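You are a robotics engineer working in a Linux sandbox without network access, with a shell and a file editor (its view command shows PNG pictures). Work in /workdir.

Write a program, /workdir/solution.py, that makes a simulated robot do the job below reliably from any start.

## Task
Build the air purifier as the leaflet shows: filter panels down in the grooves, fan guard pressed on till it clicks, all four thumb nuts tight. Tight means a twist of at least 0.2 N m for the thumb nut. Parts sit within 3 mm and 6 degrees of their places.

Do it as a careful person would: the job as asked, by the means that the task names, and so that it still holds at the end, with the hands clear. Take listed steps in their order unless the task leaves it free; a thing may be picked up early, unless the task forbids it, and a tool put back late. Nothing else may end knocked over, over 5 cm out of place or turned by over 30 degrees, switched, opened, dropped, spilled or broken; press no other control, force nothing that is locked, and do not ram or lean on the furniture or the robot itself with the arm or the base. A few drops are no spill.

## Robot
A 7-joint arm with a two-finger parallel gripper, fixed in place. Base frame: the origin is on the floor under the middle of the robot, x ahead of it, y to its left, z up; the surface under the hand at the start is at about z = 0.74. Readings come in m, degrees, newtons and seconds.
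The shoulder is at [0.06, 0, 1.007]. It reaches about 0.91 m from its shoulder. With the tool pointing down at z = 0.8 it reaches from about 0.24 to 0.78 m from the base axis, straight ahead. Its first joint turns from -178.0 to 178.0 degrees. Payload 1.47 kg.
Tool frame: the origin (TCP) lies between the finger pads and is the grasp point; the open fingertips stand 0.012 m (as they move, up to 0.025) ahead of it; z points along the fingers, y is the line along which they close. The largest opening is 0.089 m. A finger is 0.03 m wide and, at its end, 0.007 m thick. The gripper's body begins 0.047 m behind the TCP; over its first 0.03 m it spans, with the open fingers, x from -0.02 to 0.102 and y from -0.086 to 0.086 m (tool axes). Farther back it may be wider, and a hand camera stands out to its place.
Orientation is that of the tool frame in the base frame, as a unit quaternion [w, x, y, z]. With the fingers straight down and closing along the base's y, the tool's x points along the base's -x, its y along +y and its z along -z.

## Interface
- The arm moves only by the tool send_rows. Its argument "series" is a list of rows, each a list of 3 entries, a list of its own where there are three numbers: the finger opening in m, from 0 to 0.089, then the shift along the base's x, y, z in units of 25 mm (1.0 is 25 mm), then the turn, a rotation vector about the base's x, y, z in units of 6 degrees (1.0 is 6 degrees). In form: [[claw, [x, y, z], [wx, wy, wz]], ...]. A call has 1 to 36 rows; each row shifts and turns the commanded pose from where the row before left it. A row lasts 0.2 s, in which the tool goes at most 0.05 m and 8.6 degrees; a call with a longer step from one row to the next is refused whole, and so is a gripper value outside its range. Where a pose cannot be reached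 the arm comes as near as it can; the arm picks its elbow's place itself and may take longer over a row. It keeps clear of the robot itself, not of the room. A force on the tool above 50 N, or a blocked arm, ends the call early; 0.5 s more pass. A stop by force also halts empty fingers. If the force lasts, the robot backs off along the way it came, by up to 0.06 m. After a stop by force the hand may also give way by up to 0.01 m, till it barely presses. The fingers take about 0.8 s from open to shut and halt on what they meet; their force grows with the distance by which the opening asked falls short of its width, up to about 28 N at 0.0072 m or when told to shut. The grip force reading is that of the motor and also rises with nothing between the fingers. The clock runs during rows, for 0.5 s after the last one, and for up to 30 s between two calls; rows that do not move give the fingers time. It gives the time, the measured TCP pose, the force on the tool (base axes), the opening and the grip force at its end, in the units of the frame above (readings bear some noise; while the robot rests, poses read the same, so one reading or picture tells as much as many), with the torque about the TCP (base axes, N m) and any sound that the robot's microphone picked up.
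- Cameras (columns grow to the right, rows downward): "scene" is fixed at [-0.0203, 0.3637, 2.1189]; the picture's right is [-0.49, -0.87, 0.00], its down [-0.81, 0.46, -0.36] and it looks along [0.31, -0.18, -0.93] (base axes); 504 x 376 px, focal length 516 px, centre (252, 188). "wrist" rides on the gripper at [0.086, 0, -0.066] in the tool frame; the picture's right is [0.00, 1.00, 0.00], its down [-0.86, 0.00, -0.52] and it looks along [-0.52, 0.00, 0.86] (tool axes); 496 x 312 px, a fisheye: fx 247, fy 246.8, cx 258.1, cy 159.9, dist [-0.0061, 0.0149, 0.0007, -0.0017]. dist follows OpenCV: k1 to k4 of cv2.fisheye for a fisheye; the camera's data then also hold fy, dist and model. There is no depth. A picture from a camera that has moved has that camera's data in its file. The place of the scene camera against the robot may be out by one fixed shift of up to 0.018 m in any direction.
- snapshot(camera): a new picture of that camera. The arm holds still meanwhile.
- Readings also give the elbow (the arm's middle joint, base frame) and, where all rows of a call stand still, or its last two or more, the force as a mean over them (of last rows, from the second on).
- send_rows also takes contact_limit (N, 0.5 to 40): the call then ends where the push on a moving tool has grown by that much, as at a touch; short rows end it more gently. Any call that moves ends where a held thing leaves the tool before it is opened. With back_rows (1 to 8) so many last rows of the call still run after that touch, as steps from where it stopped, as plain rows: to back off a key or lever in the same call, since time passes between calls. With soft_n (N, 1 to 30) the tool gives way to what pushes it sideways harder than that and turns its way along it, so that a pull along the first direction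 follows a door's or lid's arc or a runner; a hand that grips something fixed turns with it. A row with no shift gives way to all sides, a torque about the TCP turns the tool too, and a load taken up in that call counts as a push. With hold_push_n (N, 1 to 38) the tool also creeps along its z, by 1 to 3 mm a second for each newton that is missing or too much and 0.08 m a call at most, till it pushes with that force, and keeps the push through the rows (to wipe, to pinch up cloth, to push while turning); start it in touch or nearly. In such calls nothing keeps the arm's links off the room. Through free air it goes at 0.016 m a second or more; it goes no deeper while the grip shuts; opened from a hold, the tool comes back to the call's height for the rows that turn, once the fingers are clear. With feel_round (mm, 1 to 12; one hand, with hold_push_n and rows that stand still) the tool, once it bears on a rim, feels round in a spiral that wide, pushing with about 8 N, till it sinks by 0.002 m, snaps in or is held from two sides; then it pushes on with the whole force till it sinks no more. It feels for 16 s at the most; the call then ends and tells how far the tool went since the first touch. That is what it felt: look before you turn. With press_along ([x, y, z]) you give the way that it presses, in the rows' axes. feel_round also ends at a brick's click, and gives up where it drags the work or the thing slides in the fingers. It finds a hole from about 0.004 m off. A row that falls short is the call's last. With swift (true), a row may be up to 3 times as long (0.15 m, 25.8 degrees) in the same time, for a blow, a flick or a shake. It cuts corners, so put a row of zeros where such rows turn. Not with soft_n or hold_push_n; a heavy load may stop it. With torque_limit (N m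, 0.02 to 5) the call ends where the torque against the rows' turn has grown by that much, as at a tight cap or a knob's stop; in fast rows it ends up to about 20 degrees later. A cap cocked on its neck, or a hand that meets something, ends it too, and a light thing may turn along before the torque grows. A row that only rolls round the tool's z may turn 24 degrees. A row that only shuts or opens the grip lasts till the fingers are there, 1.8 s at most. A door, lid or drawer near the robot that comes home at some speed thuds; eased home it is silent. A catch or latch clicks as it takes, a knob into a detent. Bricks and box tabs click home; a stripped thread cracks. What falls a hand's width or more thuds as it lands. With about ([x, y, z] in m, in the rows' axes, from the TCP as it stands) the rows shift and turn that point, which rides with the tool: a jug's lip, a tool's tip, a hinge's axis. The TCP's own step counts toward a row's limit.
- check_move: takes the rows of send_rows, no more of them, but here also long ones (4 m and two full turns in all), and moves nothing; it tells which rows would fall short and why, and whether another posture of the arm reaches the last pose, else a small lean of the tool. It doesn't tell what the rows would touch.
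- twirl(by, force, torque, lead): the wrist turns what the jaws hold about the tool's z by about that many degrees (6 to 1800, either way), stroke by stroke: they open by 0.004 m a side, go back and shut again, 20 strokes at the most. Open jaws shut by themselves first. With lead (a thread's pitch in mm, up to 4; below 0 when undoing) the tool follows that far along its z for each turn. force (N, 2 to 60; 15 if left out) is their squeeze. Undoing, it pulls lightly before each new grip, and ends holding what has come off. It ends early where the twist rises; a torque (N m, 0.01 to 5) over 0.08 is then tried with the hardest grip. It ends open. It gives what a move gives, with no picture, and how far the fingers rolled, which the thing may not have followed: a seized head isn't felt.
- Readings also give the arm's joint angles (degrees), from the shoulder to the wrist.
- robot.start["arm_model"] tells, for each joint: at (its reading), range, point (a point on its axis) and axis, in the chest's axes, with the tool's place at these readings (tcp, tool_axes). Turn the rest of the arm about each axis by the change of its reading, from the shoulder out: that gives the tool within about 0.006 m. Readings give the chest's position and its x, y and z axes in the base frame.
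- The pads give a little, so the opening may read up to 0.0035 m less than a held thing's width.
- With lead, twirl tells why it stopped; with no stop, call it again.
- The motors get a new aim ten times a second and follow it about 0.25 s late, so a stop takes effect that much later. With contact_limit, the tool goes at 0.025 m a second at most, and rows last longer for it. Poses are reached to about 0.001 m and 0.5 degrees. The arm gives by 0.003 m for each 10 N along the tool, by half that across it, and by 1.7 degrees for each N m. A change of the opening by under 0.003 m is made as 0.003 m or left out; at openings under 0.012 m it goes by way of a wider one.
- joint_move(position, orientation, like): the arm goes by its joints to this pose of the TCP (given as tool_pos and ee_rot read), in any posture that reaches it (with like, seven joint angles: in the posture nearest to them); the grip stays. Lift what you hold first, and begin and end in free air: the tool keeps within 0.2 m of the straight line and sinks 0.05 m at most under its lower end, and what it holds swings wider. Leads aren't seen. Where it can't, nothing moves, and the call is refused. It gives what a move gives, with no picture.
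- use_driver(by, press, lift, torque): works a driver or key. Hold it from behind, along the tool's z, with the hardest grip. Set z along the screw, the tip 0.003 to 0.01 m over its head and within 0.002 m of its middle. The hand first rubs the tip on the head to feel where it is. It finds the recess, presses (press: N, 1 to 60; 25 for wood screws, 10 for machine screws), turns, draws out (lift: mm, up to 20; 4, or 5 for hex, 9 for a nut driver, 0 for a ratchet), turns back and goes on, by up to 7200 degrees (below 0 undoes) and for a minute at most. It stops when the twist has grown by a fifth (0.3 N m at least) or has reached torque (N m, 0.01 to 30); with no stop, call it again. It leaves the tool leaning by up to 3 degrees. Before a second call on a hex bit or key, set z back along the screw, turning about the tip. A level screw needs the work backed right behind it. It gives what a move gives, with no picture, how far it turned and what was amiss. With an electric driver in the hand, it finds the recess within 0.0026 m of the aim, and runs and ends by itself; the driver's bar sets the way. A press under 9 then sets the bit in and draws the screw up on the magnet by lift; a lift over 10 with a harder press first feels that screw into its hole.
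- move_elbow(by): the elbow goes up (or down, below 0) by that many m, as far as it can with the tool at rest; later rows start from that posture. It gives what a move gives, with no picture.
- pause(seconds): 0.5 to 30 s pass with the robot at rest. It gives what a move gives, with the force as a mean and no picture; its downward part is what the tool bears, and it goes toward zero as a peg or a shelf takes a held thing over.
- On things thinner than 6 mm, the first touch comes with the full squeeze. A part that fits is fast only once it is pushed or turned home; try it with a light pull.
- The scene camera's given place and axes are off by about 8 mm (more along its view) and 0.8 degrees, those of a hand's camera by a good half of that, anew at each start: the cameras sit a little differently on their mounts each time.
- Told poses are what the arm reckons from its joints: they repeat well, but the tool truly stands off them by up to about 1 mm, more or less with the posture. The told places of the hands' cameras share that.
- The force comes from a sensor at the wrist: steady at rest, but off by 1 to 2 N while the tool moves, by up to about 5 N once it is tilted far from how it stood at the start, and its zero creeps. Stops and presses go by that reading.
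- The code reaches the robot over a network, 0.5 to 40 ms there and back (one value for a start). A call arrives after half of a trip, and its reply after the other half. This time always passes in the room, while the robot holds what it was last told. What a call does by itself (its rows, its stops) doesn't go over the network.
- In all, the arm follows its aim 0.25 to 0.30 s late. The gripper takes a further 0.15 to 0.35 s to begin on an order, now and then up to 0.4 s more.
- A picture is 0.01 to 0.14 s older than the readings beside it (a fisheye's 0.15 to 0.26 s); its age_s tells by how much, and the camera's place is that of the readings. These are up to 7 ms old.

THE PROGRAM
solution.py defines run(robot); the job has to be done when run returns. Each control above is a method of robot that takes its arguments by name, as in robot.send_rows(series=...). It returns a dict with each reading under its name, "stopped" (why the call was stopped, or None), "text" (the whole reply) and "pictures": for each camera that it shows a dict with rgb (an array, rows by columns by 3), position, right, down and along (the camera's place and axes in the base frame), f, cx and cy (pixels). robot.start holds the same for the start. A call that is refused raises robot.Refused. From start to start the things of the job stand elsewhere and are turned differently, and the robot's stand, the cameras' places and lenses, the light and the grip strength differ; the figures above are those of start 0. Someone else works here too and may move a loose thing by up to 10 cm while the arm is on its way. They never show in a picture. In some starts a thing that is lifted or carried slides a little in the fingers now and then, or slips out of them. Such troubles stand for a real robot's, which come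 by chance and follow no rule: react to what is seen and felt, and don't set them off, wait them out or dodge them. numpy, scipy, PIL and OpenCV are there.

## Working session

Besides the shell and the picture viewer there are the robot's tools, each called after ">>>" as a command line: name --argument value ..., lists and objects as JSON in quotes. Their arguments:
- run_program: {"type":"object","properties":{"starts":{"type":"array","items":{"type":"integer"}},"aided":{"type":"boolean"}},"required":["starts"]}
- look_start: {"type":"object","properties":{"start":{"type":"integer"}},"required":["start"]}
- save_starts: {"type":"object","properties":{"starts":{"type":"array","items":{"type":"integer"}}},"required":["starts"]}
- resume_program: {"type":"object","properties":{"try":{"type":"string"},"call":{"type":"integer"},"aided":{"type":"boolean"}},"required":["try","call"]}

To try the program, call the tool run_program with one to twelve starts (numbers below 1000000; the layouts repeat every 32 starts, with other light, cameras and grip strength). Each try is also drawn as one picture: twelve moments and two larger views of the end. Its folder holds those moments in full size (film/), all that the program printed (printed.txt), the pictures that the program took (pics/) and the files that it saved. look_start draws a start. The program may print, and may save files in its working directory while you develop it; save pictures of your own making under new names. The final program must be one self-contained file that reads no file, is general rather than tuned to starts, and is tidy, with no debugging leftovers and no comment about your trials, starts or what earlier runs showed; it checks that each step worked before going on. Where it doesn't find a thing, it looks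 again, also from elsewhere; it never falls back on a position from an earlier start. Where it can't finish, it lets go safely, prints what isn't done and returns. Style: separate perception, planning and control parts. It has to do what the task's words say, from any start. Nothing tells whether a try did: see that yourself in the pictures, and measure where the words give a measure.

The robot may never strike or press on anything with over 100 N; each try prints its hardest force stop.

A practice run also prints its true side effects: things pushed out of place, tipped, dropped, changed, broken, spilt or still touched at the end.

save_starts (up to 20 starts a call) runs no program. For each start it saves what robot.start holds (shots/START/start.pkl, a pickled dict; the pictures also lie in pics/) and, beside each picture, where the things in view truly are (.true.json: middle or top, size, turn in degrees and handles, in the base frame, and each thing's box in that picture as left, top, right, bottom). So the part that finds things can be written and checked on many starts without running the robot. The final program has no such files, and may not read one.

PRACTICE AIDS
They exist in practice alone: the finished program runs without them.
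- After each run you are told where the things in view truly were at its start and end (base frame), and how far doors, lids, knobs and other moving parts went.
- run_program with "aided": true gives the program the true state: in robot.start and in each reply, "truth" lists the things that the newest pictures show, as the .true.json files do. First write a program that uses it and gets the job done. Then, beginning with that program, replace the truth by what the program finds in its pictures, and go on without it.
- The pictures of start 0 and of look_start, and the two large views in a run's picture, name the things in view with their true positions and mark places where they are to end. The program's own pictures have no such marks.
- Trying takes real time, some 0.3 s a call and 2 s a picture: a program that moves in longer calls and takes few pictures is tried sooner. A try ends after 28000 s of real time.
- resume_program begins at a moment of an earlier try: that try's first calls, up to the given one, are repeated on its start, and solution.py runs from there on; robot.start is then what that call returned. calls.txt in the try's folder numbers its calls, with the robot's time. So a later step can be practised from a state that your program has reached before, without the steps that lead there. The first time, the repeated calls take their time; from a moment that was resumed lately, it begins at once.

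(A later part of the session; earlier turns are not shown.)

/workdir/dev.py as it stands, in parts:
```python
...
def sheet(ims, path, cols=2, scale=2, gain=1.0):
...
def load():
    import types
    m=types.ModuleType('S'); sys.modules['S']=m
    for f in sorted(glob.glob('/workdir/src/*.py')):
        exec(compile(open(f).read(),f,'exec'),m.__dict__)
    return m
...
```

```bash
cd /workdir && cat src/30_vision.py src/35_fit.py
```

```text
# ======================================================================================
# Perception: pictures, and fitting the models' edges to them
# ======================================================================================

# What tells each look from its surroundings, as weights on log red, green and blue,
# and the least step in that value that counts as an edge.
LOOK_WEIGHTS = np.array([[-0.4, -0.35, -0.25], [-1.0, 0.5, 0.5], [-0.55, 0.0, 1.0], [1.0, 0.2, -0.7], [0, 0, 0]])
LOOK_STEP = np.array([0.20, 0.16, 0.05, 0.15, 0.07])


class Mount:
    """Where the wrist camera is said to sit on the tool, and how it truly sits off that."""

    def __init__(self, told):
        self.told = told
        self.error = np.eye(4)


class View:
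    """A picture with its camera."""

    def __init__(self, picture, mount=None, opening=None):
        self.rgb = np.asarray(picture["rgb"], np.float32)
        self.size = np.array(self.rgb.shape[1::-1])
        self.focal = np.array([picture["f"], picture.get("fy", picture["f"])])
        self.centre = np.array([picture["cx"], picture["cy"]])
        self.bend = picture["dist"] if picture.get("model") == "fisheye" else None
        self.told = camera_pose(picture)
        self.mount, self.hand = mount, None
        if mount is not None:
            self.tool = self.told @ inverse(mount.told)
            self.hand = Part("hand", self.tool, hand_shape(opening))

    @property
    def camera(self):
        return self.told if self.mount is None else self.told @ self.mount.error

    def pixels(self, local):
        """The pixels of points given in the camera's frame."""
        x, z = local[..., :2], local[..., 2:]
        if self.bend is None:
            return self.centre + self.focal * x / np.maximum(z, 1e-6)
        radius = np.maximum(np.linalg.norm(x, axis=-1, keepdims=True), 1e-12)
        angle = np.minimum(np.arctan2(radius, z), 1.4)
        square, (k1, k2, k3, k4) = angle ** 2, self.bend
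        angle = angle * (1 + square * (k1 + square * (k2 + square * (k3 + square * k4))))
        return self.centre + self.focal * x / radius * angle

    def project(self, points):
        return self.pixels(apply(inverse(self.camera), points))

    def rays(self, pixels):
        """Unit lines of sight through the pixels, in the base frame."""
        flat = (pixels - self.centre) / self.focal
        bent = np.linalg.norm(flat, axis=-1, keepdims=True)
        angles = np.linspace(0, 1.35, 200)
        radii = (self.pixels(np.column_stack([np.sin(angles), 0 * angles, np.cos(angles)])) - self.centre)[:, 0]
        angle = np.interp(bent, radii / self.focal[0], angles)
        return np.concatenate([unit(flat) * np.sin(angle), np.cos(angle)], -1) @ self.camera[:3, :3].T

    def shows(self, pixels, margin=0.0):
        inside = ((pixels >= margin) & (pixels <= self.size - 1 - margin)).all(-1)
        if self.bend is not None:
            inside &= np.linalg.norm((pixels - self.centre) / self.focal, axis=-1) < 1.02 - margin / self.focal[0]
        return inside

    def read(self, image, pixels):
        """The image's values at a two-dimensional array of pixels."""
        return cv2.remap(image, pixels.astype(np.float32), None, cv2.INTER_LINEAR, borderMode=cv2.BORDER_REPLICATE)

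    def first_hit(self, part, points):
        """Where the part lies on the lines of sight through the points; 1 is at the point."""
        into = inverse(part.pose_in(self))
        eye = apply(into, self.camera[:3, 3])
        rays = apply(into, points) - eye
        hits = np.full(len(points), np.inf)
        near = np.linalg.norm(np.cross(unit(rays), part.shape.middle - eye), axis=1) < part.shape.radius
        if near.any():
            hits[near] = part.shape.first_hit(eye, rays[near])
        return hits


def camera_pose(picture):
    axes = np.column_stack([picture["right"], picture["down"], picture["along"]])
    return pose(picture["position"], Rotation.from_matrix(axes).as_matrix())


def visible_edges(view, part, others, margin=4.0):
    """The part's edge samples that the view should show: points, pixels, outward normals, looks."""
    place, eye = part.pose_in(view), view.camera[:3, 3]
    rows = part.shape.edges_from(apply(inverse(place), eye))
    index = np.arange(len(rows))
    points = apply(place, rows[:, :3])
    tangent, face, out = (rows[:, k:k + 3] @ place[:3, :3].T for k in (3, 6, 9))
    look, side = rows[:, 12].astype(int), rows[:, 13]
    sight, distance = unit(eye - points), np.linalg.norm(eye - points, axis=1)
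    pixel_size = distance / view.focal[0]
    crease = (side >= 0) & ((out * sight).sum(1) > 0)
    across = unit(np.cross(tangent, sight))
    across *= np.sign((across * out).sum(1) + 1e-12)[:, None]
    side_width = np.minimum(side, 1.0) * np.abs((across * face).sum(1)) / pixel_size
    pixels = view.project(points)
    keep = ((face * sight).sum(1) > 0) & (~crease | (side_width > 2.5)) & view.shows(pixels, margin)
    keep &= np.linalg.norm(np.cross(tangent, sight), axis=1) > 0.25
    index, points, tangent, face, across, look, side, pixels, pixel_size = (
        a[keep] for a in (index, points, tangent, face, across, look, side, pixels, pixel_size))
    beyond, within = (points + across * pixel_size[:, None] * k for k in (2.5, -2.0))
    keep = view.first_hit(part, points + face * 0.2 * MM) > 0.999
    keep &= (side > 0) | np.isinf(view.first_hit(part, beyond)) | (look == STEEL)
    for other in [*others, view.hand]:
        if other is not None and other is not part:
            hit = view.first_hit(other, beyond)
            keep &= (view.first_hit(other, within) > 0.99) & (hit > 0.99)
            if other.shape.look != WHITE:
                keep &= np.isinf(hit) | (look != other.shape.look)
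    index, points, tangent, across, look, pixels = (a[keep] for a in (index, points, tangent, across, look, pixels))
    along = unit(view.project(points + 0.1 * MM * tangent) - pixels)
    normals = np.column_stack([along[:, 1], -along[:, 0]])
    normals *= np.sign((normals * (view.project(points + 0.1 * MM * across) - pixels)).sum(1))[:, None]
    return points, pixels, normals, look, index


def find_edges(view, pixels, normals, look, reach):
    """Searches across each sample for an edge of its look: the offsets in pixels, and which were found."""
    offsets = np.arange(-2 * (reach + 4), 2 * (reach + 4) + 1) * 0.5
    along = np.column_stack([-normals[:, 1], normals[:, 0]])
    line = pixels[:, None] + offsets[None, :, None] * normals[:, None]
    colour = sum(view.read(view.rgb, line + k * along[:, None]) for k in (-1.0, 0.0, 1.0)) / 3
    step = -ndimage.gaussian_filter1d(np.log(colour + 12.0), 2.0, axis=1, order=1) * 6.0
    strength = np.where((look == STEEL)[:, None], np.linalg.norm(step, axis=2) / 1.7,
                        np.einsum("nsc,nc->ns", step, LOOK_WEIGHTS[look])) / LOOK_STEP[look][:, None]
    peak = (strength >= np.roll(strength, 1, 1)) & (strength >= np.roll(strength, -1, 1))
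    peak &= (np.abs(offsets) <= reach + 0.5) & (strength > 1)
    merit = np.where(peak, np.sqrt(np.abs(strength)) * np.exp(-0.5 * (offsets / reach) ** 2), 0)
    best, rows = np.clip(merit.argmax(1), 6, len(offsets) - 7), np.arange(len(pixels))
    contrast = unit(colour[rows, best - 4] - colour[rows, best + 4])
    slope = -ndimage.gaussian_filter1d(np.einsum("nsc,nc->ns", colour, contrast), 1.6, axis=1, order=1)
    window = best[:, None] + np.arange(-3, 4)
    best = window[rows, slope[rows[:, None], window].argmax(1)]
    before, top, after = (slope[rows, best + k] for k in (-1, 0, 1))
    fraction = np.clip(0.5 * (before - after) / np.minimum(before - 2 * top + after, -1e-6), -1, 1)
    return offsets[best] + 0.5 * fraction, merit.max(1) > 0


# How far a pose may be from its guess, along and about the axes of its frame (m, radians).
ON_TABLE = np.array([0.05, 0.05, 1e-5, 1e-5, 1e-5, 0.5])
MOUNT_SPREAD = np.array([0.005, 0.005, 0.008, 0.01, 0.01, 0.01])
PIXEL_NOISE = 0.6


class Sighting:
    """The edges found for one part in one view, each a line on which a model point should lie."""

    def __init__(self, view, part, others, reach):
        self.view, self.part = view, part
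        points, pixels, normals, look, index = visible_edges(view, part, others, margin=4.0)
        self.expected = len(points)
        offsets, found = find_edges(view, pixels, normals, look, reach) if len(points) else (np.zeros(0), np.zeros(0, bool))
        self.points = apply(inverse(part.pose_in(view)), points[found])
        self.normals, self.look, self.index = normals[found], look[found], index[found]
        self.targets = pixels[found] + offsets[found, None] * self.normals

    def errors(self):
        pixels = self.view.project(apply(self.part.pose_in(self.view), self.points))
        return ((pixels - self.targets) * self.normals).sum(1)

    def linearised(self):
        """The errors in pixels and their slopes by the part's pose and by the camera's mount."""
        view, part = self.view, self.part
        into = inverse(view.camera) @ (view.tool if part.held else np.eye(4))
        points = apply(part.pose, self.points)
        local = apply(into, points)
        pixels = view.pixels(local)
        slope = np.column_stack([((view.pixels(local + 1e-6 * axis) - pixels) * self.normals).sum(1) * 1e6
                                 for axis in np.eye(3)])
        outer = slope @ into[:3, :3]
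        by_pose = np.hstack([outer, np.cross(points - pivot_of(part), outer)])
        return ((pixels - self.targets) * self.normals).sum(1), by_pose, -np.hstack([slope, np.cross(local, slope)])


def pivot_of(part):
    """What a part is turned about in a fit: the grasp point if it is held, else its foot."""
    return np.zeros(3) if part.held else part.position


def nudge(part, change):
    pivot, rotation = pivot_of(part), turn(change[3:])
    part.pose = pose(pivot + change[:3] + rotation @ (part.position - pivot), rotation @ part.pose[:3, :3])


def robust_weights(errors, scale):
    return np.maximum(1 - (errors / scale) ** 2, 0) ** 2 / PIXEL_NOISE ** 2


def fit(parts, views, others=(), reaches=(6, 4, 2, 2), spread=ON_TABLE, mount=None):
    """Moves the parts, and the camera's mount if given, till the models lie on the pictures' edges."""
    scene = [*parts, *(other for other in others if other not in parts)]
    count = 6 * len(parts)
    stiffness = np.r_[np.broadcast_to(spread, (len(parts), 6)).ravel(), MOUNT_SPREAD if mount else np.full(6, 1e-7)] ** -2.0
    moved = np.zeros(count + 6)
    for reach in reaches:
        sightings = [(k, Sighting(view, part, scene, reach)) for k, part in enumerate(parts) for view in views]
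        for scale in (1.5 * reach, reach, max(0.7 * reach, 1.2)):
            normal, gradient = np.diag(stiffness), stiffness * moved
            for k, sighting in sightings:
                if len(sighting.points):
                    errors, by_pose, by_mount = sighting.linearised()
                    slopes, columns = np.hstack([by_pose, by_mount]), np.r_[6 * k:6 * k + 6, count:count + 6]
                    weighted = slopes * robust_weights(errors, scale)[:, None]
                    normal[np.ix_(columns, columns)] += weighted.T @ slopes
                    gradient[columns] += weighted.T @ errors
            change = -np.linalg.solve(normal, gradient)
            moved += change
            for k, part in enumerate(parts):
                nudge(part, change[6 * k:6 * k + 6])
            if mount:
                mount.error = mount.error @ pose(change[count:count + 3], turn(change[count + 3:]))
    return [agreement([s for j, s in sightings if j == k]) for k in range(len(parts))]


def agreement(sightings, least=12):
    """The share of the expected edges that lie where the model has them."""
    agreeing = sum(int((np.abs(s.errors()) < 1.2).sum()) for s in sightings)
    return agreeing / max(sum(s.expected for s in sightings), least)
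```

```bash
cd /workdir && cat src/40_find.py src/50_reach.py src/70_arm.py
```

```text
# ======================================================================================
# Perception: finding the parts on the table
# ======================================================================================

TABLE = 0.740
RACK = 0.010          # the panels stand this high in their rack
CELL = 0.003


def ramp(values, low, high):
    return np.clip((values - low) / (high - low), 0, 1)


def colour_classes(view):
    """How dark, teal and white each pixel is against the table, and whether it may be table top."""
    log = np.log(cv2.GaussianBlur(view.rgb, (0, 0), 0.7) + 12.0)
    light, warmth = log.mean(2), log[..., 0] - log[..., 2]
    sample = np.s_[20:220:3, 60:-60:3]
    bright = light[sample] > np.percentile(light[sample], 40)
    table_warmth = np.percentile(warmth[sample][bright], 70)
    like_table = bright & (np.abs(warmth[sample] - table_warmth) < 0.06)
    light, cool = light - np.median(light[sample][like_table]), table_warmth - warmth
    teal = ramp(cool / 2 + (log[..., 1] - log[..., 0]) / 2, 0.28, 0.45)
    dark = np.maximum(ramp(-light, 0.9, 1.2), ramp(-light, 0.3, 0.6) * ramp(cool, 0.1, 0.2)) * (1 - teal)
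    white = ramp(cool, 0.07, 0.16) * ramp(light, -0.75, -0.45) * (1 - teal)
    top = np.maximum(ramp(light, -0.75, -0.5), teal)
    return np.dstack([dark, teal, white, top]).astype(np.float32)


TOP = 3


def depth_map(view, parts):
    """The distance to the given parts at every other pixel."""
    pixels = np.stack(np.meshgrid(np.arange(0, view.size[0], 2), np.arange(0, view.size[1], 2)), -1)
    points = view.camera[:3, 3] + view.rays(pixels.reshape(-1, 2))
    depth = np.min([view.first_hit(part, points) for part in parts], axis=0)
    return cv2.erode(np.minimum(depth, 9).reshape(pixels.shape[:2]).astype(np.float32), np.ones((3, 3)))


class Atlas:
    """The views' colour classes, laid onto level planes where no known part hides them."""

    def __init__(self, views, low, high):
        self.views, self.low = views, np.asarray(low[:2], float)
        self.coarse = np.ceil((np.asarray(high[:2]) - self.low) / (4 * CELL)).astype(int)
        self.classes = [colour_classes(view) for view in views]
        self.depths = [depth_map(view, [view.hand]) for view in views]
        self.known, self.layers = [], {}

    def add(self, parts):
        if parts:
            self.known += parts
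            self.depths = [np.minimum(depth, depth_map(view, parts)) for view, depth in zip(self.views, self.depths)]
            self.layers = {}

    def layer(self, z):
        if z not in self.layers:
            x, y = np.meshgrid(*(self.low[k] + (4 * np.arange(self.coarse[k]) + 1.5) * CELL for k in (0, 1)))
            points, total, seen = np.dstack([x, y, np.full_like(x, z)]), 0.0, 0.0
            for view, classes, depth in zip(self.views, self.classes, self.depths):
                distance = np.linalg.norm(points - view.camera[:3, 3], axis=2)
                grid = cv2.resize(np.dstack([view.project(points), distance]).astype(np.float32), None, fx=4, fy=4)
                pixels, distance = grid[..., :2], grid[..., 2]
                weight = (view.shows(pixels, 2) & (view.read(depth, pixels / 2) > distance)) * (0.5 / distance) ** 3
                total, seen = total + view.read(classes, pixels) * weight[..., None], seen + weight
            self.layers[z] = (total / np.maximum(seen, 0.25)[..., None]).astype(np.float32)
        return self.layers[z]

    def scores(self, terms, size, yaw, floor):
        """How well a pattern fits at each cell. A term is a class, its sign, a height and a region."""
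        steps = np.arange(-int(size / MM / 3), int(size / MM / 3) + 1) * CELL / MM
        u, v = np.meshgrid(steps, steps)
        c, s = heading(yaw)[:2]
        result = 1.0
        for look, present, z, region in terms:
            kernel = region(c * u + s * v, c * v - s * u).astype(np.float32)
            share = cv2.filter2D(np.ascontiguousarray(self.layer(floor + z * MM)[..., look]), -1, kernel / kernel.sum(),
                                 borderType=cv2.BORDER_CONSTANT)
            result = result * np.clip(share if present else 1 - share, 0, 1)
        return result

    def candidates(self, kind, count, floor):
        size, yaws, terms = PATTERNS[kind]
        best, best_yaw = -1.0, 0.0
        for yaw in yaws:
            score = self.scores(terms, size, yaw, floor)
            best, best_yaw = np.maximum(best, score), np.where(score > best, yaw, best_yaw)
        peaks = np.argwhere((best == ndimage.maximum_filter(best, 9)) & (best > 0.04))
        peaks = sorted(peaks, key=lambda cell: -best[tuple(cell)])[:count]
        return [(best[row, column], upright(*(self.low + CELL * np.array([column, row])), floor, best_yaw[row, column]))
                for row, column in peaks]


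def ring(inner, outer):
    return lambda x, y: (np.hypot(x, y) >= inner) & (np.hypot(x, y) <= outer)


def frame(inner, outer):
    return lambda x, y: (np.maximum(abs(x), abs(y)) >= inner) & (np.maximum(abs(x), abs(y)) <= outer)


def bars(x0, x1, y0, y1, at=0):
    return lambda x, y: (abs(x - at) >= x0) & (abs(x - at) <= x1) & (abs(y) >= y0) & (abs(y) <= y1)


# For each kind: the pattern's half size (m), the yaws to try, and its terms.
PATTERNS = {
    "base": (0.15, range(0, 90, 6), [(WHITE, True, 23, frame(70, 82)), (WHITE, True, 23, ring(0, 30)),
                                     (WHITE, False, 23, frame(90, 102))]),
    "deck": (0.15, range(0, 90, 6), [(WHITE, True, 8, frame(70, 82)), (WHITE, False, 8, ring(0, 24)),
                                     (WHITE, False, 8, frame(88, 100))]),
    "leaflet": (0.27, range(-90, 130, 5), [(WHITE, True, 20, bars(0, 6, 0, 205, 9)),
                                           (WHITE, True, 110, bars(0, 6, 0, 205, 60)),
                                           (WHITE, False, 5, bars(0, 8, 0, 205, -14)),
                                           (WHITE, False, 40, bars(0, 12, 216, 240, 20))]),
    "guard": (0.09, [0], [(TEAL, True, 25, ring(0, 50)), (TEAL, True, 37, ring(44, 53)), (TEAL, False, 25, ring(66, 84))]),
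    "fan": (0.07, [0], [(DARK, True, 10, ring(18, 30)), (DARK, True, 10, ring(34, 42)), (DARK, False, 10, ring(52, 64)),
                        (TOP, True, 10, ring(52, 64))]),
    "panel": (0.07, range(0, 180, 5), [(TEAL, True, 88, bars(0, 54, 0, 4)), (TEAL, True, 88, bars(40, 54, 0, 4)),
                                       (TEAL, True, 45, bars(48, 55, 0, 4)), (TEAL, False, 88, bars(0, 40, 14, 22)),
                                       (TEAL, False, 88, bars(62, 70, 0, 4))]),
    "post": (0.04, [0], [(DARK, True, 10, ring(0, 11)), (DARK, True, 45, ring(0, 11)), (DARK, True, 82, ring(0, 11)),
                         (DARK, False, 82, ring(24, 34)), (DARK, False, 10, ring(24, 34))]),
    "nut": (0.04, [0], [(DARK, True, 10, ring(5, 11)), (DARK, False, 10, ring(20, 28)), (TOP, True, 10, ring(20, 28))]),
}
FOOTPRINT = {"base": 0.08, "deck": 0.08, "guard": 0.05, "fan": 0.042, "panel": 0.012, "post": 0.013, "nut": 0.012,
             "leaflet": 0.0}
ROUND = ("fan", "guard", "nut")
GOOD = {"base": 0.45, "deck": 0.45, "guard": 0.45, "fan": 0.45, "panel": 0.45, "post": 0.6, "nut": 0.5, "leaflet": 0.3}


def spread_of(kind):
    return ON_TABLE * (1, 1, 1, 1, 1, 1e-4) if kind in ROUND else ON_TABLE


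def nearest_views(views, part, count):
    """The views that show the part from nearest by."""
    middle = apply(part.pose, part.shape.middle)
    showing = [view for view in views if view.shows(view.project(middle), 8) and np.isinf(view.first_hit(view.hand, middle[None]))]
    return sorted(showing, key=lambda view: np.linalg.norm(view.camera[:3, 3] - middle))[:count]


def settle(part, views, others, reaches=(8, 5, 3, 2)):
    """Fits a roughly placed part, a post from several turns, and tells how well it agrees."""
    results = []
    for yaw in (0, 30, 60) if part.kind == "post" else (0,):
        trial = Part(part.kind, part.pose @ upright(0, 0, 0, yaw))
        rest = [other for other in others if other is not part]
        results.append((fit([trial], views, rest, reaches, spread_of(part.kind))[0], trial.pose))
    quality, part.pose = max(results, key=lambda result: result[0])
    return quality


def find(atlas, kind, count, floor=None):
    """Up to so many parts of the kind that the atlas does not know yet, checked by their edges."""
    floor = TABLE + (RACK if kind == "panel" else 0) if floor is None else floor
    found = []
    for score, guess in atlas.candidates(kind, count + 4, floor):
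        part = Part(kind, guess)
        quality = settle(part, nearest_views(atlas.views, part, 4), atlas.known + [entry[2] for entry in found])
        clear = all(gap(part.position, other.position) > FOOTPRINT[kind] + FOOTPRINT[other.kind]
                    for other in atlas.known + [entry[2] for entry in found])
        DEBUG.append((kind, round(float(score), 2), round(quality, 2), clear, part.position.round(3)))
        if clear and quality > GOOD[kind] and 0.15 < radius_of(part.position) < 1.0:
            found.append((quality + score, quality, part))
            if len(found) >= count and min(entry[1] for entry in found) > 0.75:
                break
    return [entry[2] for entry in sorted(found, key=lambda entry: -entry[0])[:count]]


DEBUG = []


# ======================================================================================
# Planning: reach and paths
# ======================================================================================

SHOULDER = np.array([0.06, 0.0, 1.007])
WRIST_BACK, WRIST_SIDE = 0.247, 0.076      # the wrist's centre lies behind the TCP and off its axis
LONGEST, SHORTEST = 0.632, 0.17            # the span from shoulder to wrist that is used
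WRIST_RANGE = 140.0
CRUISE_RADIUS = 0.60
DOWN = np.diag([-1.0, 1.0, -1.0])


def tool_down(position, yaw, lean=(0, 0, 0)):
    """The tool pointing down, turned by yaw and then leant by a rotation vector (radians)."""
    return pose(position, turn(lean) @ turn(EZ * np.radians(yaw)) @ DOWN)


def lean_of(tool):
    axis = np.cross(-EZ, tool[:3, 2])
    return unit(axis) * np.arctan2(np.linalg.norm(axis), -tool[2, 2])


def tool_yaw(tool):
    return yaw_of(turn(-lean_of(tool)) @ tool[:3, :3] @ DOWN)


def bearing(point):
    return azimuth(point[:2] - SHOULDER[:2])


def radius_of(point):
    return gap(point, SHOULDER)


def at_bearing(angle, radius, z):
    return np.array([*SHOULDER[:2], z]) + radius * heading(angle)


def wrist_angle(tool):
    """How far the hand is turned from the middle of its range, where the camera is outermost."""
    return wrap(tool_yaw(tool) - bearing(tool[:3, 3]) - 180)


def span(tool):
    """The distance from the shoulder to the wrist's centre that the pose needs."""
    axis = tool[:3, 2]
    flange = tool[:3, 3] - WRIST_BACK * axis - SHOULDER
    along = flange @ axis
    return float(np.hypot(along, np.linalg.norm(flange - along * axis) - WRIST_SIDE))


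def reachable(tool):
    return SHORTEST < span(tool) < LONGEST and abs(wrist_angle(tool)) < WRIST_RANGE


def drawn_in(tool):
    """The pose, moved toward the robot as far as the arm needs."""
    while span(tool) > LONGEST and radius_of(tool[:3, 3]) > 0.2:
        tool = shifted(tool, -0.003 * heading(bearing(tool[:3, 3])))
    return tool


def line(start, end, step=0.04, step_turn=8.0):
    """Poses on the straight way from start to end, without the start."""
    shift, rotation = end[:3, 3] - start[:3, 3], rotvec(end @ inverse(start))
    count = int(max(1, np.ceil(np.linalg.norm(shift) / step), np.ceil(np.degrees(np.linalg.norm(rotation)) / step_turn)))
    return [pose(start[:3, 3] + share * shift, turn(share * rotation) @ start[:3, :3])
            for share in np.arange(1, count + 1) / count]


def climb(start, height):
    """Poses from the start up to the height and in to the cruising radius, with the start."""
    path = [start]
    while path[-1][2, 3] < height - 1e-6:
        path.append(drawn_in(shifted(path[-1], EZ * min(0.025, height - path[-1][2, 3]))))
    spare = radius_of(path[-1][:3, 3]) - CRUISE_RADIUS
    if spare > 0:
        path += line(path[-1], shifted(path[-1], -spare * heading(bearing(path[-1][:3, 3]))), 0.03)
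    return path


def arc(start, end, start_wrist):
    """Poses round the robot from start to end, the hand turning the way that its range allows."""
    a, b = (np.array([bearing(t[:3, 3]), radius_of(t[:3, 3]), t[2, 3], wrist, *lean_of(t)])
            for t, wrist in ((start, start_wrist), (end, wrist_angle(end))))
    change = b - a
    way = np.linalg.norm([np.radians(change[0]) * max(a[1], b[1]), change[1], change[2]])
    swing = np.hypot(change[0] + change[3], np.degrees(np.linalg.norm(change[4:])))
    count = int(max(1, np.ceil(way / 0.04), np.ceil(swing / 7.5)))
    states = [a + change * share for share in np.arange(1, count) / count]
    return [drawn_in(tool_down(at_bearing(*s[:3]), s[0] + s[3] + 180, s[4:])) for s in states] + [end]


def journey(start, end, height, start_wrist):
    """The way from one pose to another by the given cruising height."""
    up, down = climb(start, height), climb(end, height)
    return up[1:] + arc(up[-1], down[-1], start_wrist) + down[-2::-1]


# ======================================================================================
# Control: the arm, the gripper and the wrist camera
# ======================================================================================

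OPEN = 0.089


class Arm:
    """Sends poses as rows and keeps track of the pose that the robot has been told."""

    def __init__(self, robot):
        self.robot, self.reading = robot, robot.start
        self.aim, self.checks = self.tool, 1
        self.opening = OPEN
        self.mount = Mount(inverse(self.tool) @ camera_pose(robot.start["pictures"]["wrist"]))

    @property
    def tool(self):
        w, x, y, z = self.reading["ee_rot"]
        return pose(self.reading["tool_pos"], Rotation.from_quat([x, y, z, w]).as_matrix())

    @property
    def width(self):
        return self.reading["width"]

    @property
    def force(self):
        return np.array(self.reading.get("mean force", self.reading["ft_force"]))

    @property
    def wrist(self):
        """The hand's turn from the middle of its range, on the side where the last joint is."""
        joint = self.reading["joint angles"][6]
        return wrap(wrist_angle(self.aim) + joint) - joint

    def look(self):
        return View(self.robot.snapshot(camera="wrist")["pictures"]["wrist"], self.mount, self.width)

    def follow(self, poses, rest=0, **options):
        """Goes through the poses and rests for some rows; tells why it was stopped, if it was."""
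        poses = list(poses)
        poses += [poses[-1] if poses else self.aim] * rest
        for first in range(0, len(poses), 36):
            rows, aims = [], [self.aim]
            for target in poses[first:first + 36]:
                shift = np.round(target[:3, 3] - aims[-1][:3, 3], 4)
                rotation = np.round(np.degrees(rotvec(target @ inverse(aims[-1]))), 1)
                if np.abs(shift).max() < 1.5e-4 and np.abs(rotation).max() < 0.15:
                    shift, rotation = np.zeros(3), np.zeros(3)
                rows.append([float(self.opening), (shift / 0.025).tolist(), (rotation / 6).tolist()])
                aims.append(pose(aims[-1][:3, 3] + shift, turn(np.radians(rotation)) @ aims[-1][:3, :3]))
            self.reading = self.robot.send_rows(series=rows, **options)
            self.aim = aims[-1]
            if self.reading["stopped"] or "soft_n" in options or "hold_push_n" in options:
                self.lose_track()
            elif np.linalg.norm(self.aim[:3, 3] - self.tool[:3, 3]) > 0.004 and first + 36 >= len(poses):
                self.lose_track()
            if self.reading["stopped"]:
                return self.reading["stopped"]
        return None

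    def lose_track(self):
        self.aim, self.checks = self.tool, 0

    def regain_track(self):
        """In free air the tool stands where it was told to, which corrects the record of that."""
        self.checks = min(self.checks + 1, 3)
        off = self.tool @ inverse(self.aim)
        self.aim = pose(self.aim[:3, 3] + (self.tool[:3, 3] - self.aim[:3, 3]) / self.checks,
                        turn(rotvec(off) / self.checks) @ self.aim[:3, :3])

    def move(self, target, step=0.03, rest=1, **options):
        """A straight move in free air."""
        stopped = self.follow(line(self.aim, target, step), rest, **options)
        self.regain_track()
        return stopped

    def travel(self, target, height):
        path = journey(self.aim, target, height, self.wrist)
        poses = [step for a, b in zip([self.aim, *path], path) for step in line(a, b, 0.045, 8.3)]
        stopped = self.follow(poses, rest=2)
        self.regain_track()
        return stopped

    def grip(self, opening):
        self.opening = opening
        self.follow([], rest=1)
```

```bash
cd /workdir && cat exp/e3.py dev.py tfind.py build.py; ls src; ls runs; ls start0/pics
```

```text
import pickle
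def run(robot):
    arm=Arm(robot); log=[]
    T=robot.start['truth']
    bs=[bearing(np.array(t['centre'])) for t in T if t['name']!='leaflet']
    base=[t for t in T if t['name']=='purifier base'][0]
    az=np.arange(min(bs)-8,max(bs)+16,18.)
    if abs(bearing(arm.aim[:3,3])-az[-1])<abs(bearing(arm.aim[:3,3])-az[0]): az=az[::-1]
    psi=90*np.sign(arm.wrist)
    def snap(tag):
        r=robot.snapshot(camera='wrist'); log.append(dict(tag=tag,pic=r['pictures']['wrist'],truth=r['truth'],width=arm.width,reading=arm.reading))
    for a in az:
        s=arm.travel(tool_down(at_bearing(a,0.48,1.08),a+180+psi),1.08); snap('survey')
        if s: print(s)
    c=np.array(base['centre'])
    for k in (135,45,-45,-135):
        s=arm.travel(tool_down((c[0],c[1],0.98),bearing(c)+180+k*np.sign(psi)),0.98); snap('calib')
        if s: print(s)
    print(arm.reading['joint angles'],arm.wrist,((arm.tool-arm.aim)[:3,3]*1000).round(1))
    pickle.dump(dict(log=log,mount=arm.mount.told,start=robot.start),open('log.pkl','wb'))
import pickle, numpy as np, cv2
from PIL import Image
def sheet(ims, path, cols=2, scale=2, gain=1.0):
    ims=[cv2.resize(np.clip(i.astype(np.float32)*gain,0,255).astype(np.uint8),None,fx=scale,fy=scale,interpolation=cv2.INTER_CUBIC) if scale!=1 else i for i in ims]
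    h=max(i.shape[0] for i in ims); w=max(i.shape[1] for i in ims)
    rows=(len(ims)+cols-1)//cols
    W=np.zeros((rows*h,cols*w,3),np.uint8)
    for k,i in enumerate(ims):
        W[(k//cols)*h:(k//cols)*h+i.shape[0],(k%cols)*w:(k%cols)*w+i.shape[1]]=i
    Image.fromarray(W).save(path)

import glob, sys
def load():
    import types
    m=types.ModuleType('S'); sys.modules['S']=m
    for f in sorted(glob.glob('/workdir/src/*.py')):
        exec(compile(open(f).read(),f,'exec'),m.__dict__)
    return m
KIND={'purifier base':'base','corner post':'post','filter panel':'panel','fan deck':'deck','fan unit':'fan','fan guard':'guard','thumb nut':'nut'}
def truth_parts(S,truth):
    return [S.Part(KIND[t['name']],S.upright(t['centre'][0],t['centre'][1],t['foot_top_z'][0],t['yaw'])) for t in truth if t['name'] in KIND]
def overlay(S,view,parts,others=None,scale=3,reach=3,gain=1.0,crop=None):
    im=cv2.resize(np.clip(view.rgb*gain,0,255).astype(np.uint8),None,fx=scale,fy=scale,interpolation=cv2.INTER_CUBIC)
    for p in parts:
        e=S.visible_edges(view,p,parts if others is None else others); pts,px,n,look=e[:4]
        if not len(px): continue
        off,ok=S.find_edges(view,px,n,look,reach)
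        for q,o,k in zip(px,off,ok):
            c=(0,255,0) if k and abs(o)<0.8 else ((255,160,0) if k else (255,0,0))
            cv2.circle(im,tuple(int(v) for v in np.round(((q+0.5)*scale-0.5)*8)),10,c,-1,cv2.LINE_AA,3)
    if crop is not None:
        im=im[crop[1]*scale:crop[3]*scale,crop[0]*scale:crop[2]*scale]
    return im
from dev import *
import time
S=load()
for d in sys.argv[1:]:
    G=pickle.load(open(f'runs/{d}/log.pkl','rb')); m=S.Mount(G['mount']); t0=time.time()
    V=[S.View(e['pic'],m,0.089) for e in G['log']]; sv=[v for v,e in zip(V,G['log']) if e['tag']=='survey']; cv=V[len(sv):]
    T=truth_parts(S,list({(t['name'],tuple(t['centre'])):t for e in G['log'] for t in e['truth']}.values()))
    S.DEBUG.clear()
    A=S.Atlas(sv,(-0.3,-0.7),(1.0,1.0)); base=S.find(A,'base',1)
    t1=time.time()
    q=S.fit(base,cv,reaches=(20,14,8,5,3,2),mount=m)
    print(d,'calib',np.round(q,2),(m.error[:3,3]*1000).round(1),np.degrees(S.rotvec(m.error)).round(2))
    A=S.Atlas(V,(-0.3,-0.7),(1.0,1.0)); A.add(base)
    for k,n in (('leaflet',1),('deck',1),('guard',1),('panel',4),('fan',1),('post',4),('nut',4)):
        A.add(S.find(A,k,n))
    P=[p for p in A.known if p.kind!='leaflet']
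    q=S.fit(P,V,A.known,reaches=(3,2),mount=m,spread=[S.spread_of(p.kind) for p in P])
    print('   all',(m.error[:3,3]*1000).round(1),np.degrees(S.rotvec(m.error)).round(2),'t',round(t1-t0,1),round(time.time()-t1,1),'n',len(P))
    err=[min([S.gap(p.position,t.position)*1000 for p in P if p.kind==t.kind]+[999]) for t in T]
    print('   err',np.round(err,1),[(p.position.round(3),round(S.yaw_of(p.pose))) for p in A.known if p.kind=='leaflet'])
    ok=lambda e:any(t.kind==e[0] and S.gap(t.position,e[4])<0.012 for t in T)
    print('  ',' '.join('%s%s%.2f/%.2f'%(e[0][:3],'+' if ok(e) else '-',e[1],e[2]) for e in S.DEBUG if e[3]))
import sys,glob
src=''.join(open(f).read() for f in sorted(glob.glob('/workdir/src/*.py')) if not (len(sys.argv)>1 and f.endswith('99_run.py')))
for f in sys.argv[1:]: src+='\n\n'+open(f).read()
open('/workdir/solution.py','w').write(src.rstrip()+'\n')
10_geometry.py
20_shapes.py
30_vision.py
35_fit.py
40_find.py
50_reach.py
70_arm.py
002_start9
003_start9
004_start9
005_start9
006_start0
006_start1
006_start10
006_start13
006_start15
006_start2
006_start3
006_start4
006_start6
006_start8
000_scene.json
000_scene.png
000_wrist.json
000_wrist.png
```

View /workdir/start0/pics/000_scene.png

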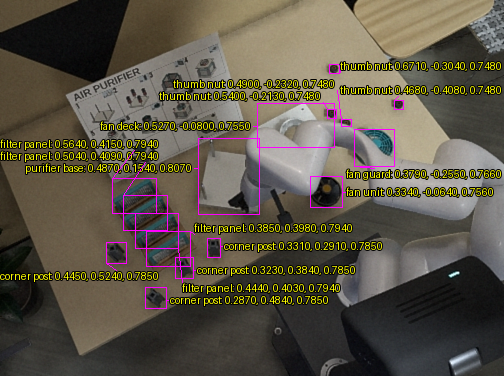

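```bash
cd /workdir && python -c "
import pickle
for s in (9,):
    d=pickle.load(open(f'shots/{s}/start.pkl','rb')); print(d.keys())
import json,glob
for f in glob.glob('shots/9/pics/*scene.true.json'):
    for t in json.load(open(f)): print(t)
"; ls shots/9 shots/9/pics runs/003_start9; cat runs/005_start9/printed.txt | tail -30
```

```text
dict_keys(['stopped', 'text', 'time_s', 'tool_pos', 'ee_rot', 'ft_force', 'moment', 'width', 'grip_force', 'joint angles', 'elbow', 'chest position', 'chest axes', 'pictures', 'arm_model'])
time_s
things
runs/003_start9:
calls.txt
film
film.png
log.pkl
pics
printed.txt
solution.py

shots/9:
pics
start.pkl

shots/9/pics:
000_scene.json
000_scene.png
000_scene.true.json
000_wrist.json
000_wrist.png
000_wrist.true.json
```

```bash
cd /workdir && python -c "
import json,glob,numpy as np
for s in range(16):
  T=json.load(open(f'shots/{s}/pics/000_scene.true.json'))['things']
  if s==9:
    for t in T: print({k:v for k,v in t.items() if k!='box'})
  print(s,' '.join('%s%d/%.2f'%(t['name'].split()[-1][:2],np.degrees(np.arctan2(t['centre'][1],t['centre'][0]-.06)),np.hypot(t['centre'][0]-.06,t['centre'][1])) for t in T))
"; python - <<'E'
import pickle
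G=pickle.load(open('/workdir/runs/006_start0/log.pkl','rb'))
r=G['log'][3]['reading']; print({k:v for k,v in r.items() if k not in('pictures','truth')})
E
```

```text
0 ba19/0.45 po53/0.65 po64/0.53 po47/0.40 po55/0.47 pa50/0.51 pa46/0.56 pa42/0.60 pa39/0.65 de-9/0.47 un-13/0.28 gu-38/0.41 nu-23/0.53 nu-45/0.58 nu-28/0.49 nu-26/0.68
1 ba10/0.46 po30/0.30 po27/0.76 po59/0.63 po50/0.62 pa47/0.51 pa41/0.52 pa35/0.54 pa29/0.57 de-15/0.50 un-13/0.33 gu-38/0.36 nu-30/0.63 nu-30/0.54 nu-34/0.59 nu-47/0.50
2 ba49/0.51 po91/0.69 po71/0.76 po81/0.68 po87/0.63 pa76/0.50 pa72/0.55 pa69/0.60 pa66/0.65 de26/0.65 un27/0.46 gu12/0.52 nu17/0.78 nu0/0.53 nu50/0.68 nu3/0.58
3 ba15/0.32 po52/0.44 po28/0.75 po39/0.62 po36/0.69 pa38/0.46 pa33/0.50 pa29/0.55 pa26/0.60 de-15/0.48 un13/0.50 gu-39/0.34 nu-49/0.62 nu-55/0.48 nu-45/0.67 nu-39/0.59
4 ba3/0.40 po43/0.53 po60/0.40 po40/0.67 po52/0.31 pa37/0.36 pa31/0.40 pa26/0.45 pa22/0.50 de-26/0.48 un-17/0.23 gu-55/0.48 nu-28/0.71 nu-49/0.37 nu-33/0.69 nu-37/0.55
5 ba28/0.46 po54/0.73 po37/0.80 po64/0.60 po63/0.44 pa56/0.50 pa51/0.53 pa46/0.57 pa42/0.62 de-2/0.41 un28/0.24 gu-49/0.40 nu-24/0.58 nu-26/0.42 nu-31/0.53 nu-10/0.62
6 ba57/0.40 po100/0.64 po80/0.69 po93/0.54 po87/0.69 pa81/0.46 pa77/0.51 pa75/0.56 pa72/0.62 de31/0.58 un26/0.43 gu8/0.52 nu15/0.63 nu14/0.36 nu24/0.82 nu4/0.73
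7 ba16/0.52 po35/0.39 po50/0.44 po56/0.61 po52/0.73 pa47/0.55 pa42/0.58 pa37/0.62 pa33/0.66 de-9/0.51 un11/0.32 gu-28/0.54 nu-9/0.33 nu-15/0.65 nu-41/0.47 nu-12/0.74
8 ba66/0.56 po98/0.65 po93/0.71 po97/0.51 po85/0.83 pa91/0.57 pa87/0.61 pa83/0.65 pa80/0.70 de29/0.57 un65/0.36 gu30/0.32 nu15/0.59 nu10/0.64 nu40/0.74 nu5/0.47
{'name': 'purifier base', 'centre': [0.478, 0.077, 0.807], 'size': [0.168, 0.168, 0.134], 'yaw': 8.0, 'tilt': 0, 'foot_top_z': [0.74, 0.874]}
{'name': 'corner post', 'centre': [0.365, 0.383, 0.785], 'size': [0.028, 0.028, 0.09], 'yaw': 160.0, 'tilt': 0, 'foot_top_z': [0.74, 0.83]}
{'name': 'corner post', 'centre': [0.62, 0.373, 0.785], 'size': [0.028, 0.028, 0.09], 'yaw': 164.0, 'tilt': 0, 'foot_top_z': [0.74, 0.83]}
{'name': 'corner post', 'centre': [0.513, 0.382, 0.785], 'size': [0.028, 0.028, 0.09], 'yaw': 60.0, 'tilt': 0, 'foot_top_z': [0.74, 0.83]}
{'name': 'corner post', 'centre': [0.597, 0.427, 0.785], 'size': [0.028, 0.028, 0.09], 'yaw': 6.0, 'tilt': 0, 'foot_top_z': [0.74, 0.83]}
{'name': 'filter panel', 'centre': [0.322, 0.269, 0.794], 'size': [0.113, 0.012, 0.089], 'yaw': -94.0, 'tilt': 0, 'foot_top_z': [0.75, 0.839]}
{'name': 'filter panel', 'centre': [0.382, 0.265, 0.794], 'size': [0.113, 0.012, 0.089], 'yaw': -94.0, 'tilt': 0, 'foot_top_z': [0.75, 0.839]}
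{'name': 'filter panel', 'centre': [0.442, 0.261, 0.794], 'size': [0.113, 0.012, 0.089], 'yaw': -94.0, 'tilt': 0, 'foot_top_z': [0.75, 0.839]}
{'name': 'filter panel', 'centre': [0.502, 0.257, 0.794], 'size': [0.113, 0.012, 0.089], 'yaw': -94.0, 'tilt': 0, 'foot_top_z': [0.75, 0.839]}
{'name': 'fan deck', 'centre': [0.551, -0.216, 0.755], 'size': [0.168, 0.168, 0.03], 'yaw': -88.0, 'tilt': 0, 'foot_top_z': [0.74, 0.77]}
{'name': 'fan unit', 'centre': [0.354, -0.127, 0.756], 'size': [0.088, 0.088, 0.033], 'yaw': 83.0, 'tilt': 0, 'foot_top_z': [0.74, 0.773]}
{'name': 'fan guard', 'centre': [0.347, -0.27, 0.766], 'size': [0.107, 0.107, 0.052], 'yaw': -80.0, 'tilt': 0, 'foot_top_z': [0.74, 0.792]}
{'name': 'thumb nut', 'centre': [0.689, -0.372, 0.748], 'size': [0.027, 0.027, 0.016], 'yaw': 146.0, 'tilt': 0, 'foot_top_z': [0.74, 0.756]}
{'name': 'thumb nut', 'centre': [0.538, -0.369, 0.748], 'size': [0.027, 0.027, 0.016], 'yaw': 36.0, 'tilt': 0, 'foot_top_z': [0.74, 0.756]}
{'name': 'thumb nut', 'centre': [0.654, -0.441, 0.748], 'size': [0.027, 0.027, 0.016], 'yaw': 22.0, 'tilt': 0, 'foot_top_z': [0.74, 0.756]}
{'name': 'thumb nut', 'centre': [0.708, -0.237, 0.748], 'size': [0.027, 0.027, 0.016], 'yaw': -78.0, 'tilt': 0, 'foot_top_z': [0.74, 0.756]}
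9 ba10/0.43 po51/0.49 po33/0.67 po40/0.59 po38/0.69 pa45/0.38 pa39/0.42 pa34/0.46 pa30/0.51 de-23/0.54 un-23/0.32 gu-43/0.39 nu-30/0.73 nu-37/0.60 nu-36/0.74 nu-20/0.69
10 ba32/0.41 po60/0.67 po32/0.71 po43/0.77 po47/0.85 pa52/0.53 pa47/0.57 pa43/0.61 pa39/0.65 de-3/0.47 un1/0.30 gu-39/0.36 nu-16/0.58 nu-23/0.29 nu12/0.58 nu-28/0.64
11 ba2/0.53 po23/0.48 po36/0.73 po52/0.60 po48/0.64 pa37/0.48 pa33/0.53 pa30/0.58 pa28/0.63 de-17/0.61 un20/0.37 gu-37/0.50 nu-27/0.65 nu-29/0.77 nu-4/0.35 nu-42/0.63
12 ba21/0.38 po50/0.62 po42/0.64 po44/0.73 po27/0.70 pa41/0.48 pa37/0.53 pa33/0.58 pa30/0.63 de-15/0.51 un-17/0.30 gu-36/0.39 nu-35/0.56 nu-43/0.48 nu-1/0.57 nu-39/0.64
13 ba25/0.46 po57/0.53 po58/0.68 po60/0.75 po21/0.63 pa49/0.58 pa44/0.61 pa40/0.64 pa36/0.68 de-4/0.57 un-2/0.34 gu-23/0.38 nu-21/0.64 nu-41/0.40 nu-26/0.59 nu-19/0.55
14 ba29/0.46 po53/0.83 po55/0.75 po62/0.67 po49/0.86 pa50/0.60 pa45/0.64 pa42/0.69 pa39/0.73 de-9/0.53 un4/0.32 gu-24/0.32 nu-31/0.55 nu-31/0.48 nu-9/0.68 nu-24/0.69
15 ba7/0.28 po42/0.53 po61/0.43 po36/0.63 po24/0.49 pa50/0.32 pa43/0.37 pa38/0.41 pa33/0.46 de-23/0.46 un5/0.48 gu-52/0.37 nu-47/0.56 nu-41/0.53 nu-31/0.29 nu-18/0.69
{'stopped': None, 'text': "time_s: 9.4\ntool_pos: [0.5141, 0.1563, 1.08]\nee_rot: [-0.001, 0.58, 0.815, -0.001]\nft_force: [-0.1, 0.0, 0.0]\nmean force: [0.17, -0.33, -0.22]\nmoment: [0.0, -0.01, 0.0]\nwidth: 0.0889\ngrip_force: 0.0\njoint angles: [35.0, 0.4, -16.1, 97.9, 0.1, 81.8, -90.2]\nelbow: [0.111, 0.018, 1.2998]\njoints allow a turn about the tool's z of: [260.0, -80.0]\nchest position: [0.0, 0.0001, 1.0069]\nchest axes: [[1.0, 0.0, 0.0], [0.0, 1.0, 0.0], [0.0, 0.0, 1.0]]", 'time_s': 9.4, 'tool_pos': [0.5141, 0.1563, 1.08], 'ee_rot': [-0.001, 0.58, 0.815, -0.001], 'ft_force': [-0.1, 0.0, 0.0], 'mean force': [0.17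, -0.33, -0.22], 'moment': [0.0, -0.01, 0.0], 'width': 0.0889, 'grip_force': 0.0, 'joint angles': [35.0, 0.4, -16.1, 97.9, 0.1, 81.8, -90.2], 'elbow': [0.111, 0.018, 1.2998], "joints allow a turn about the tool's z of": [260.0, -80.0], 'chest position': [0.0, 0.0001, 1.0069], 'chest axes': [[1.0, 0.0, 0.0], [0.0, 1.0, 0.0], [0.0, 0.0, 1.0]]}
```

```bash
cd /workdir && python - <<'E'
from dev import *
G=pickle.load(open('/workdir/runs/003_start9/log.pkl','rb'))
L=G['log'] if isinstance(G,dict) else G
print(len(L),[e.get('tag') for e in L])
sheet([e['pic']['rgb'] for e in L][:16],'tmp.png',cols=4,scale=1)
E
```

```text
38 ['leaf', 'leaf', 'leaf', 'leaf', 'base', 'base', 'base', 'base', 'base', 'base', 'base', 'post', 'post', 'post', 'post', 'post', 'panel', 'panel', 'panel', 'panel', 'panel', 'deck', 'deck', 'deck', 'deck', 'deck', 'fan', 'fan', 'fan', 'fan', 'guard', 'guard', 'guard', 'guard', 'nut', 'nut', 'nut', 'nut']Traceback (most recent call last):
  File "<stdin>", line 5, in <module>
KeyError: 'pic'
```

```bash
cd /workdir && python - <<'E'
from dev import *
G=pickle.load(open('/workdir/runs/003_start9/log.pkl','rb'))
L=G['log'] if isinstance(G,dict) else G
print(L[0].keys())
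k=[k for k,v in L[0].items() if isinstance(v,dict) and 'pictures' in v]
get=lambda e: (e[k[0]]['pictures']['wrist']['rgb'] if k else [v for v in e.values() if isinstance(v,dict) and 'rgb' in v][0]['rgb'])
sheet([get(L[i]) for i in (4,7,10,12,15,17,20,22,25,27,32,36)],'tmp.png',cols=3,scale=1)
E
```

```text
dict_keys(['stopped', 'text', 'taken', 'truth', 'pictures', 'tag', 'pose'])Traceback (most recent call last):
  File "<stdin>", line 7, in <module>
  File "<stdin>", line 6, in <lambda>
IndexError: list index out of range
```

View /workdir/tmp.png

```text
The path /workdir/tmp.png does not exist. Please provide a valid path.
```

```bash
cd /workdir && python - <<'E'
from dev import *
G=pickle.load(open('/workdir/runs/003_start9/log.pkl','rb'))
L=G['log'] if isinstance(G,dict) else G
sheet([L[i]['pictures']['wrist']['rgb'] for i in (4,7,10,12,15,17,20,22,25,27,32,36)],'tmp.png',cols=3,scale=1)
E
```

```text
(no output)
```

View /workdir/tmp.png

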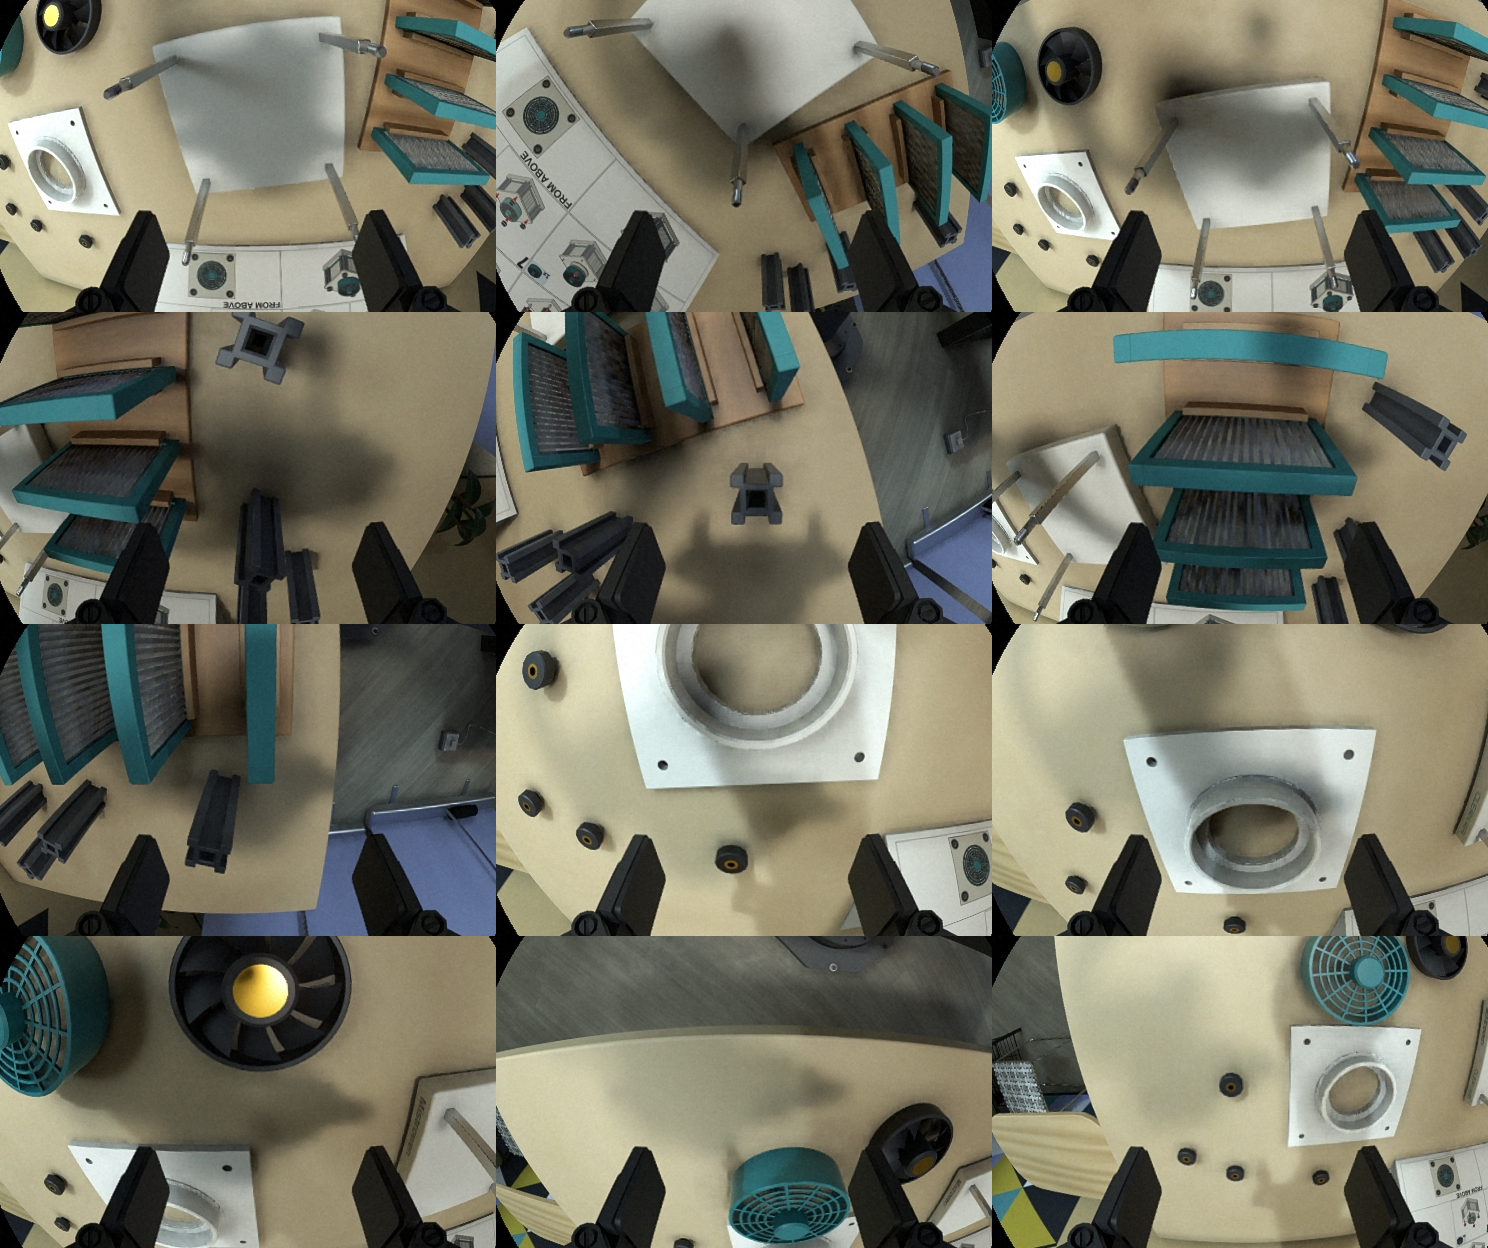

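```bash
cd /workdir && ls runs/003_start9/film runs/005_start9/film; python -c "
from PIL import Image
import glob
for f in sorted(glob.glob('runs/003_start9/film/*'))[:3]: print(f,Image.open(f).size)"
```

```text
runs/003_start9/film:
00_0s.png
01_11s.png
02_17s.png
03_29s.png
04_35s.png
05_49s.png
06_58s.png
07_71s.png
08_76s.png
09_87s.png
10_93s.png
11_103s.png

runs/005_start9/film:
00_0s.png
01_5s.png
02_13s.png
03_19s.png
04_26s.png
05_31s.png
06_40s.png
07_46s.png
08_52s.png
09_58s.png
10_63s.png
11_68s.png
runs/003_start9/film/00_0s.png (640, 400)
runs/003_start9/film/01_11s.png (640, 400)
runs/003_start9/film/02_17s.png (640, 400)
```

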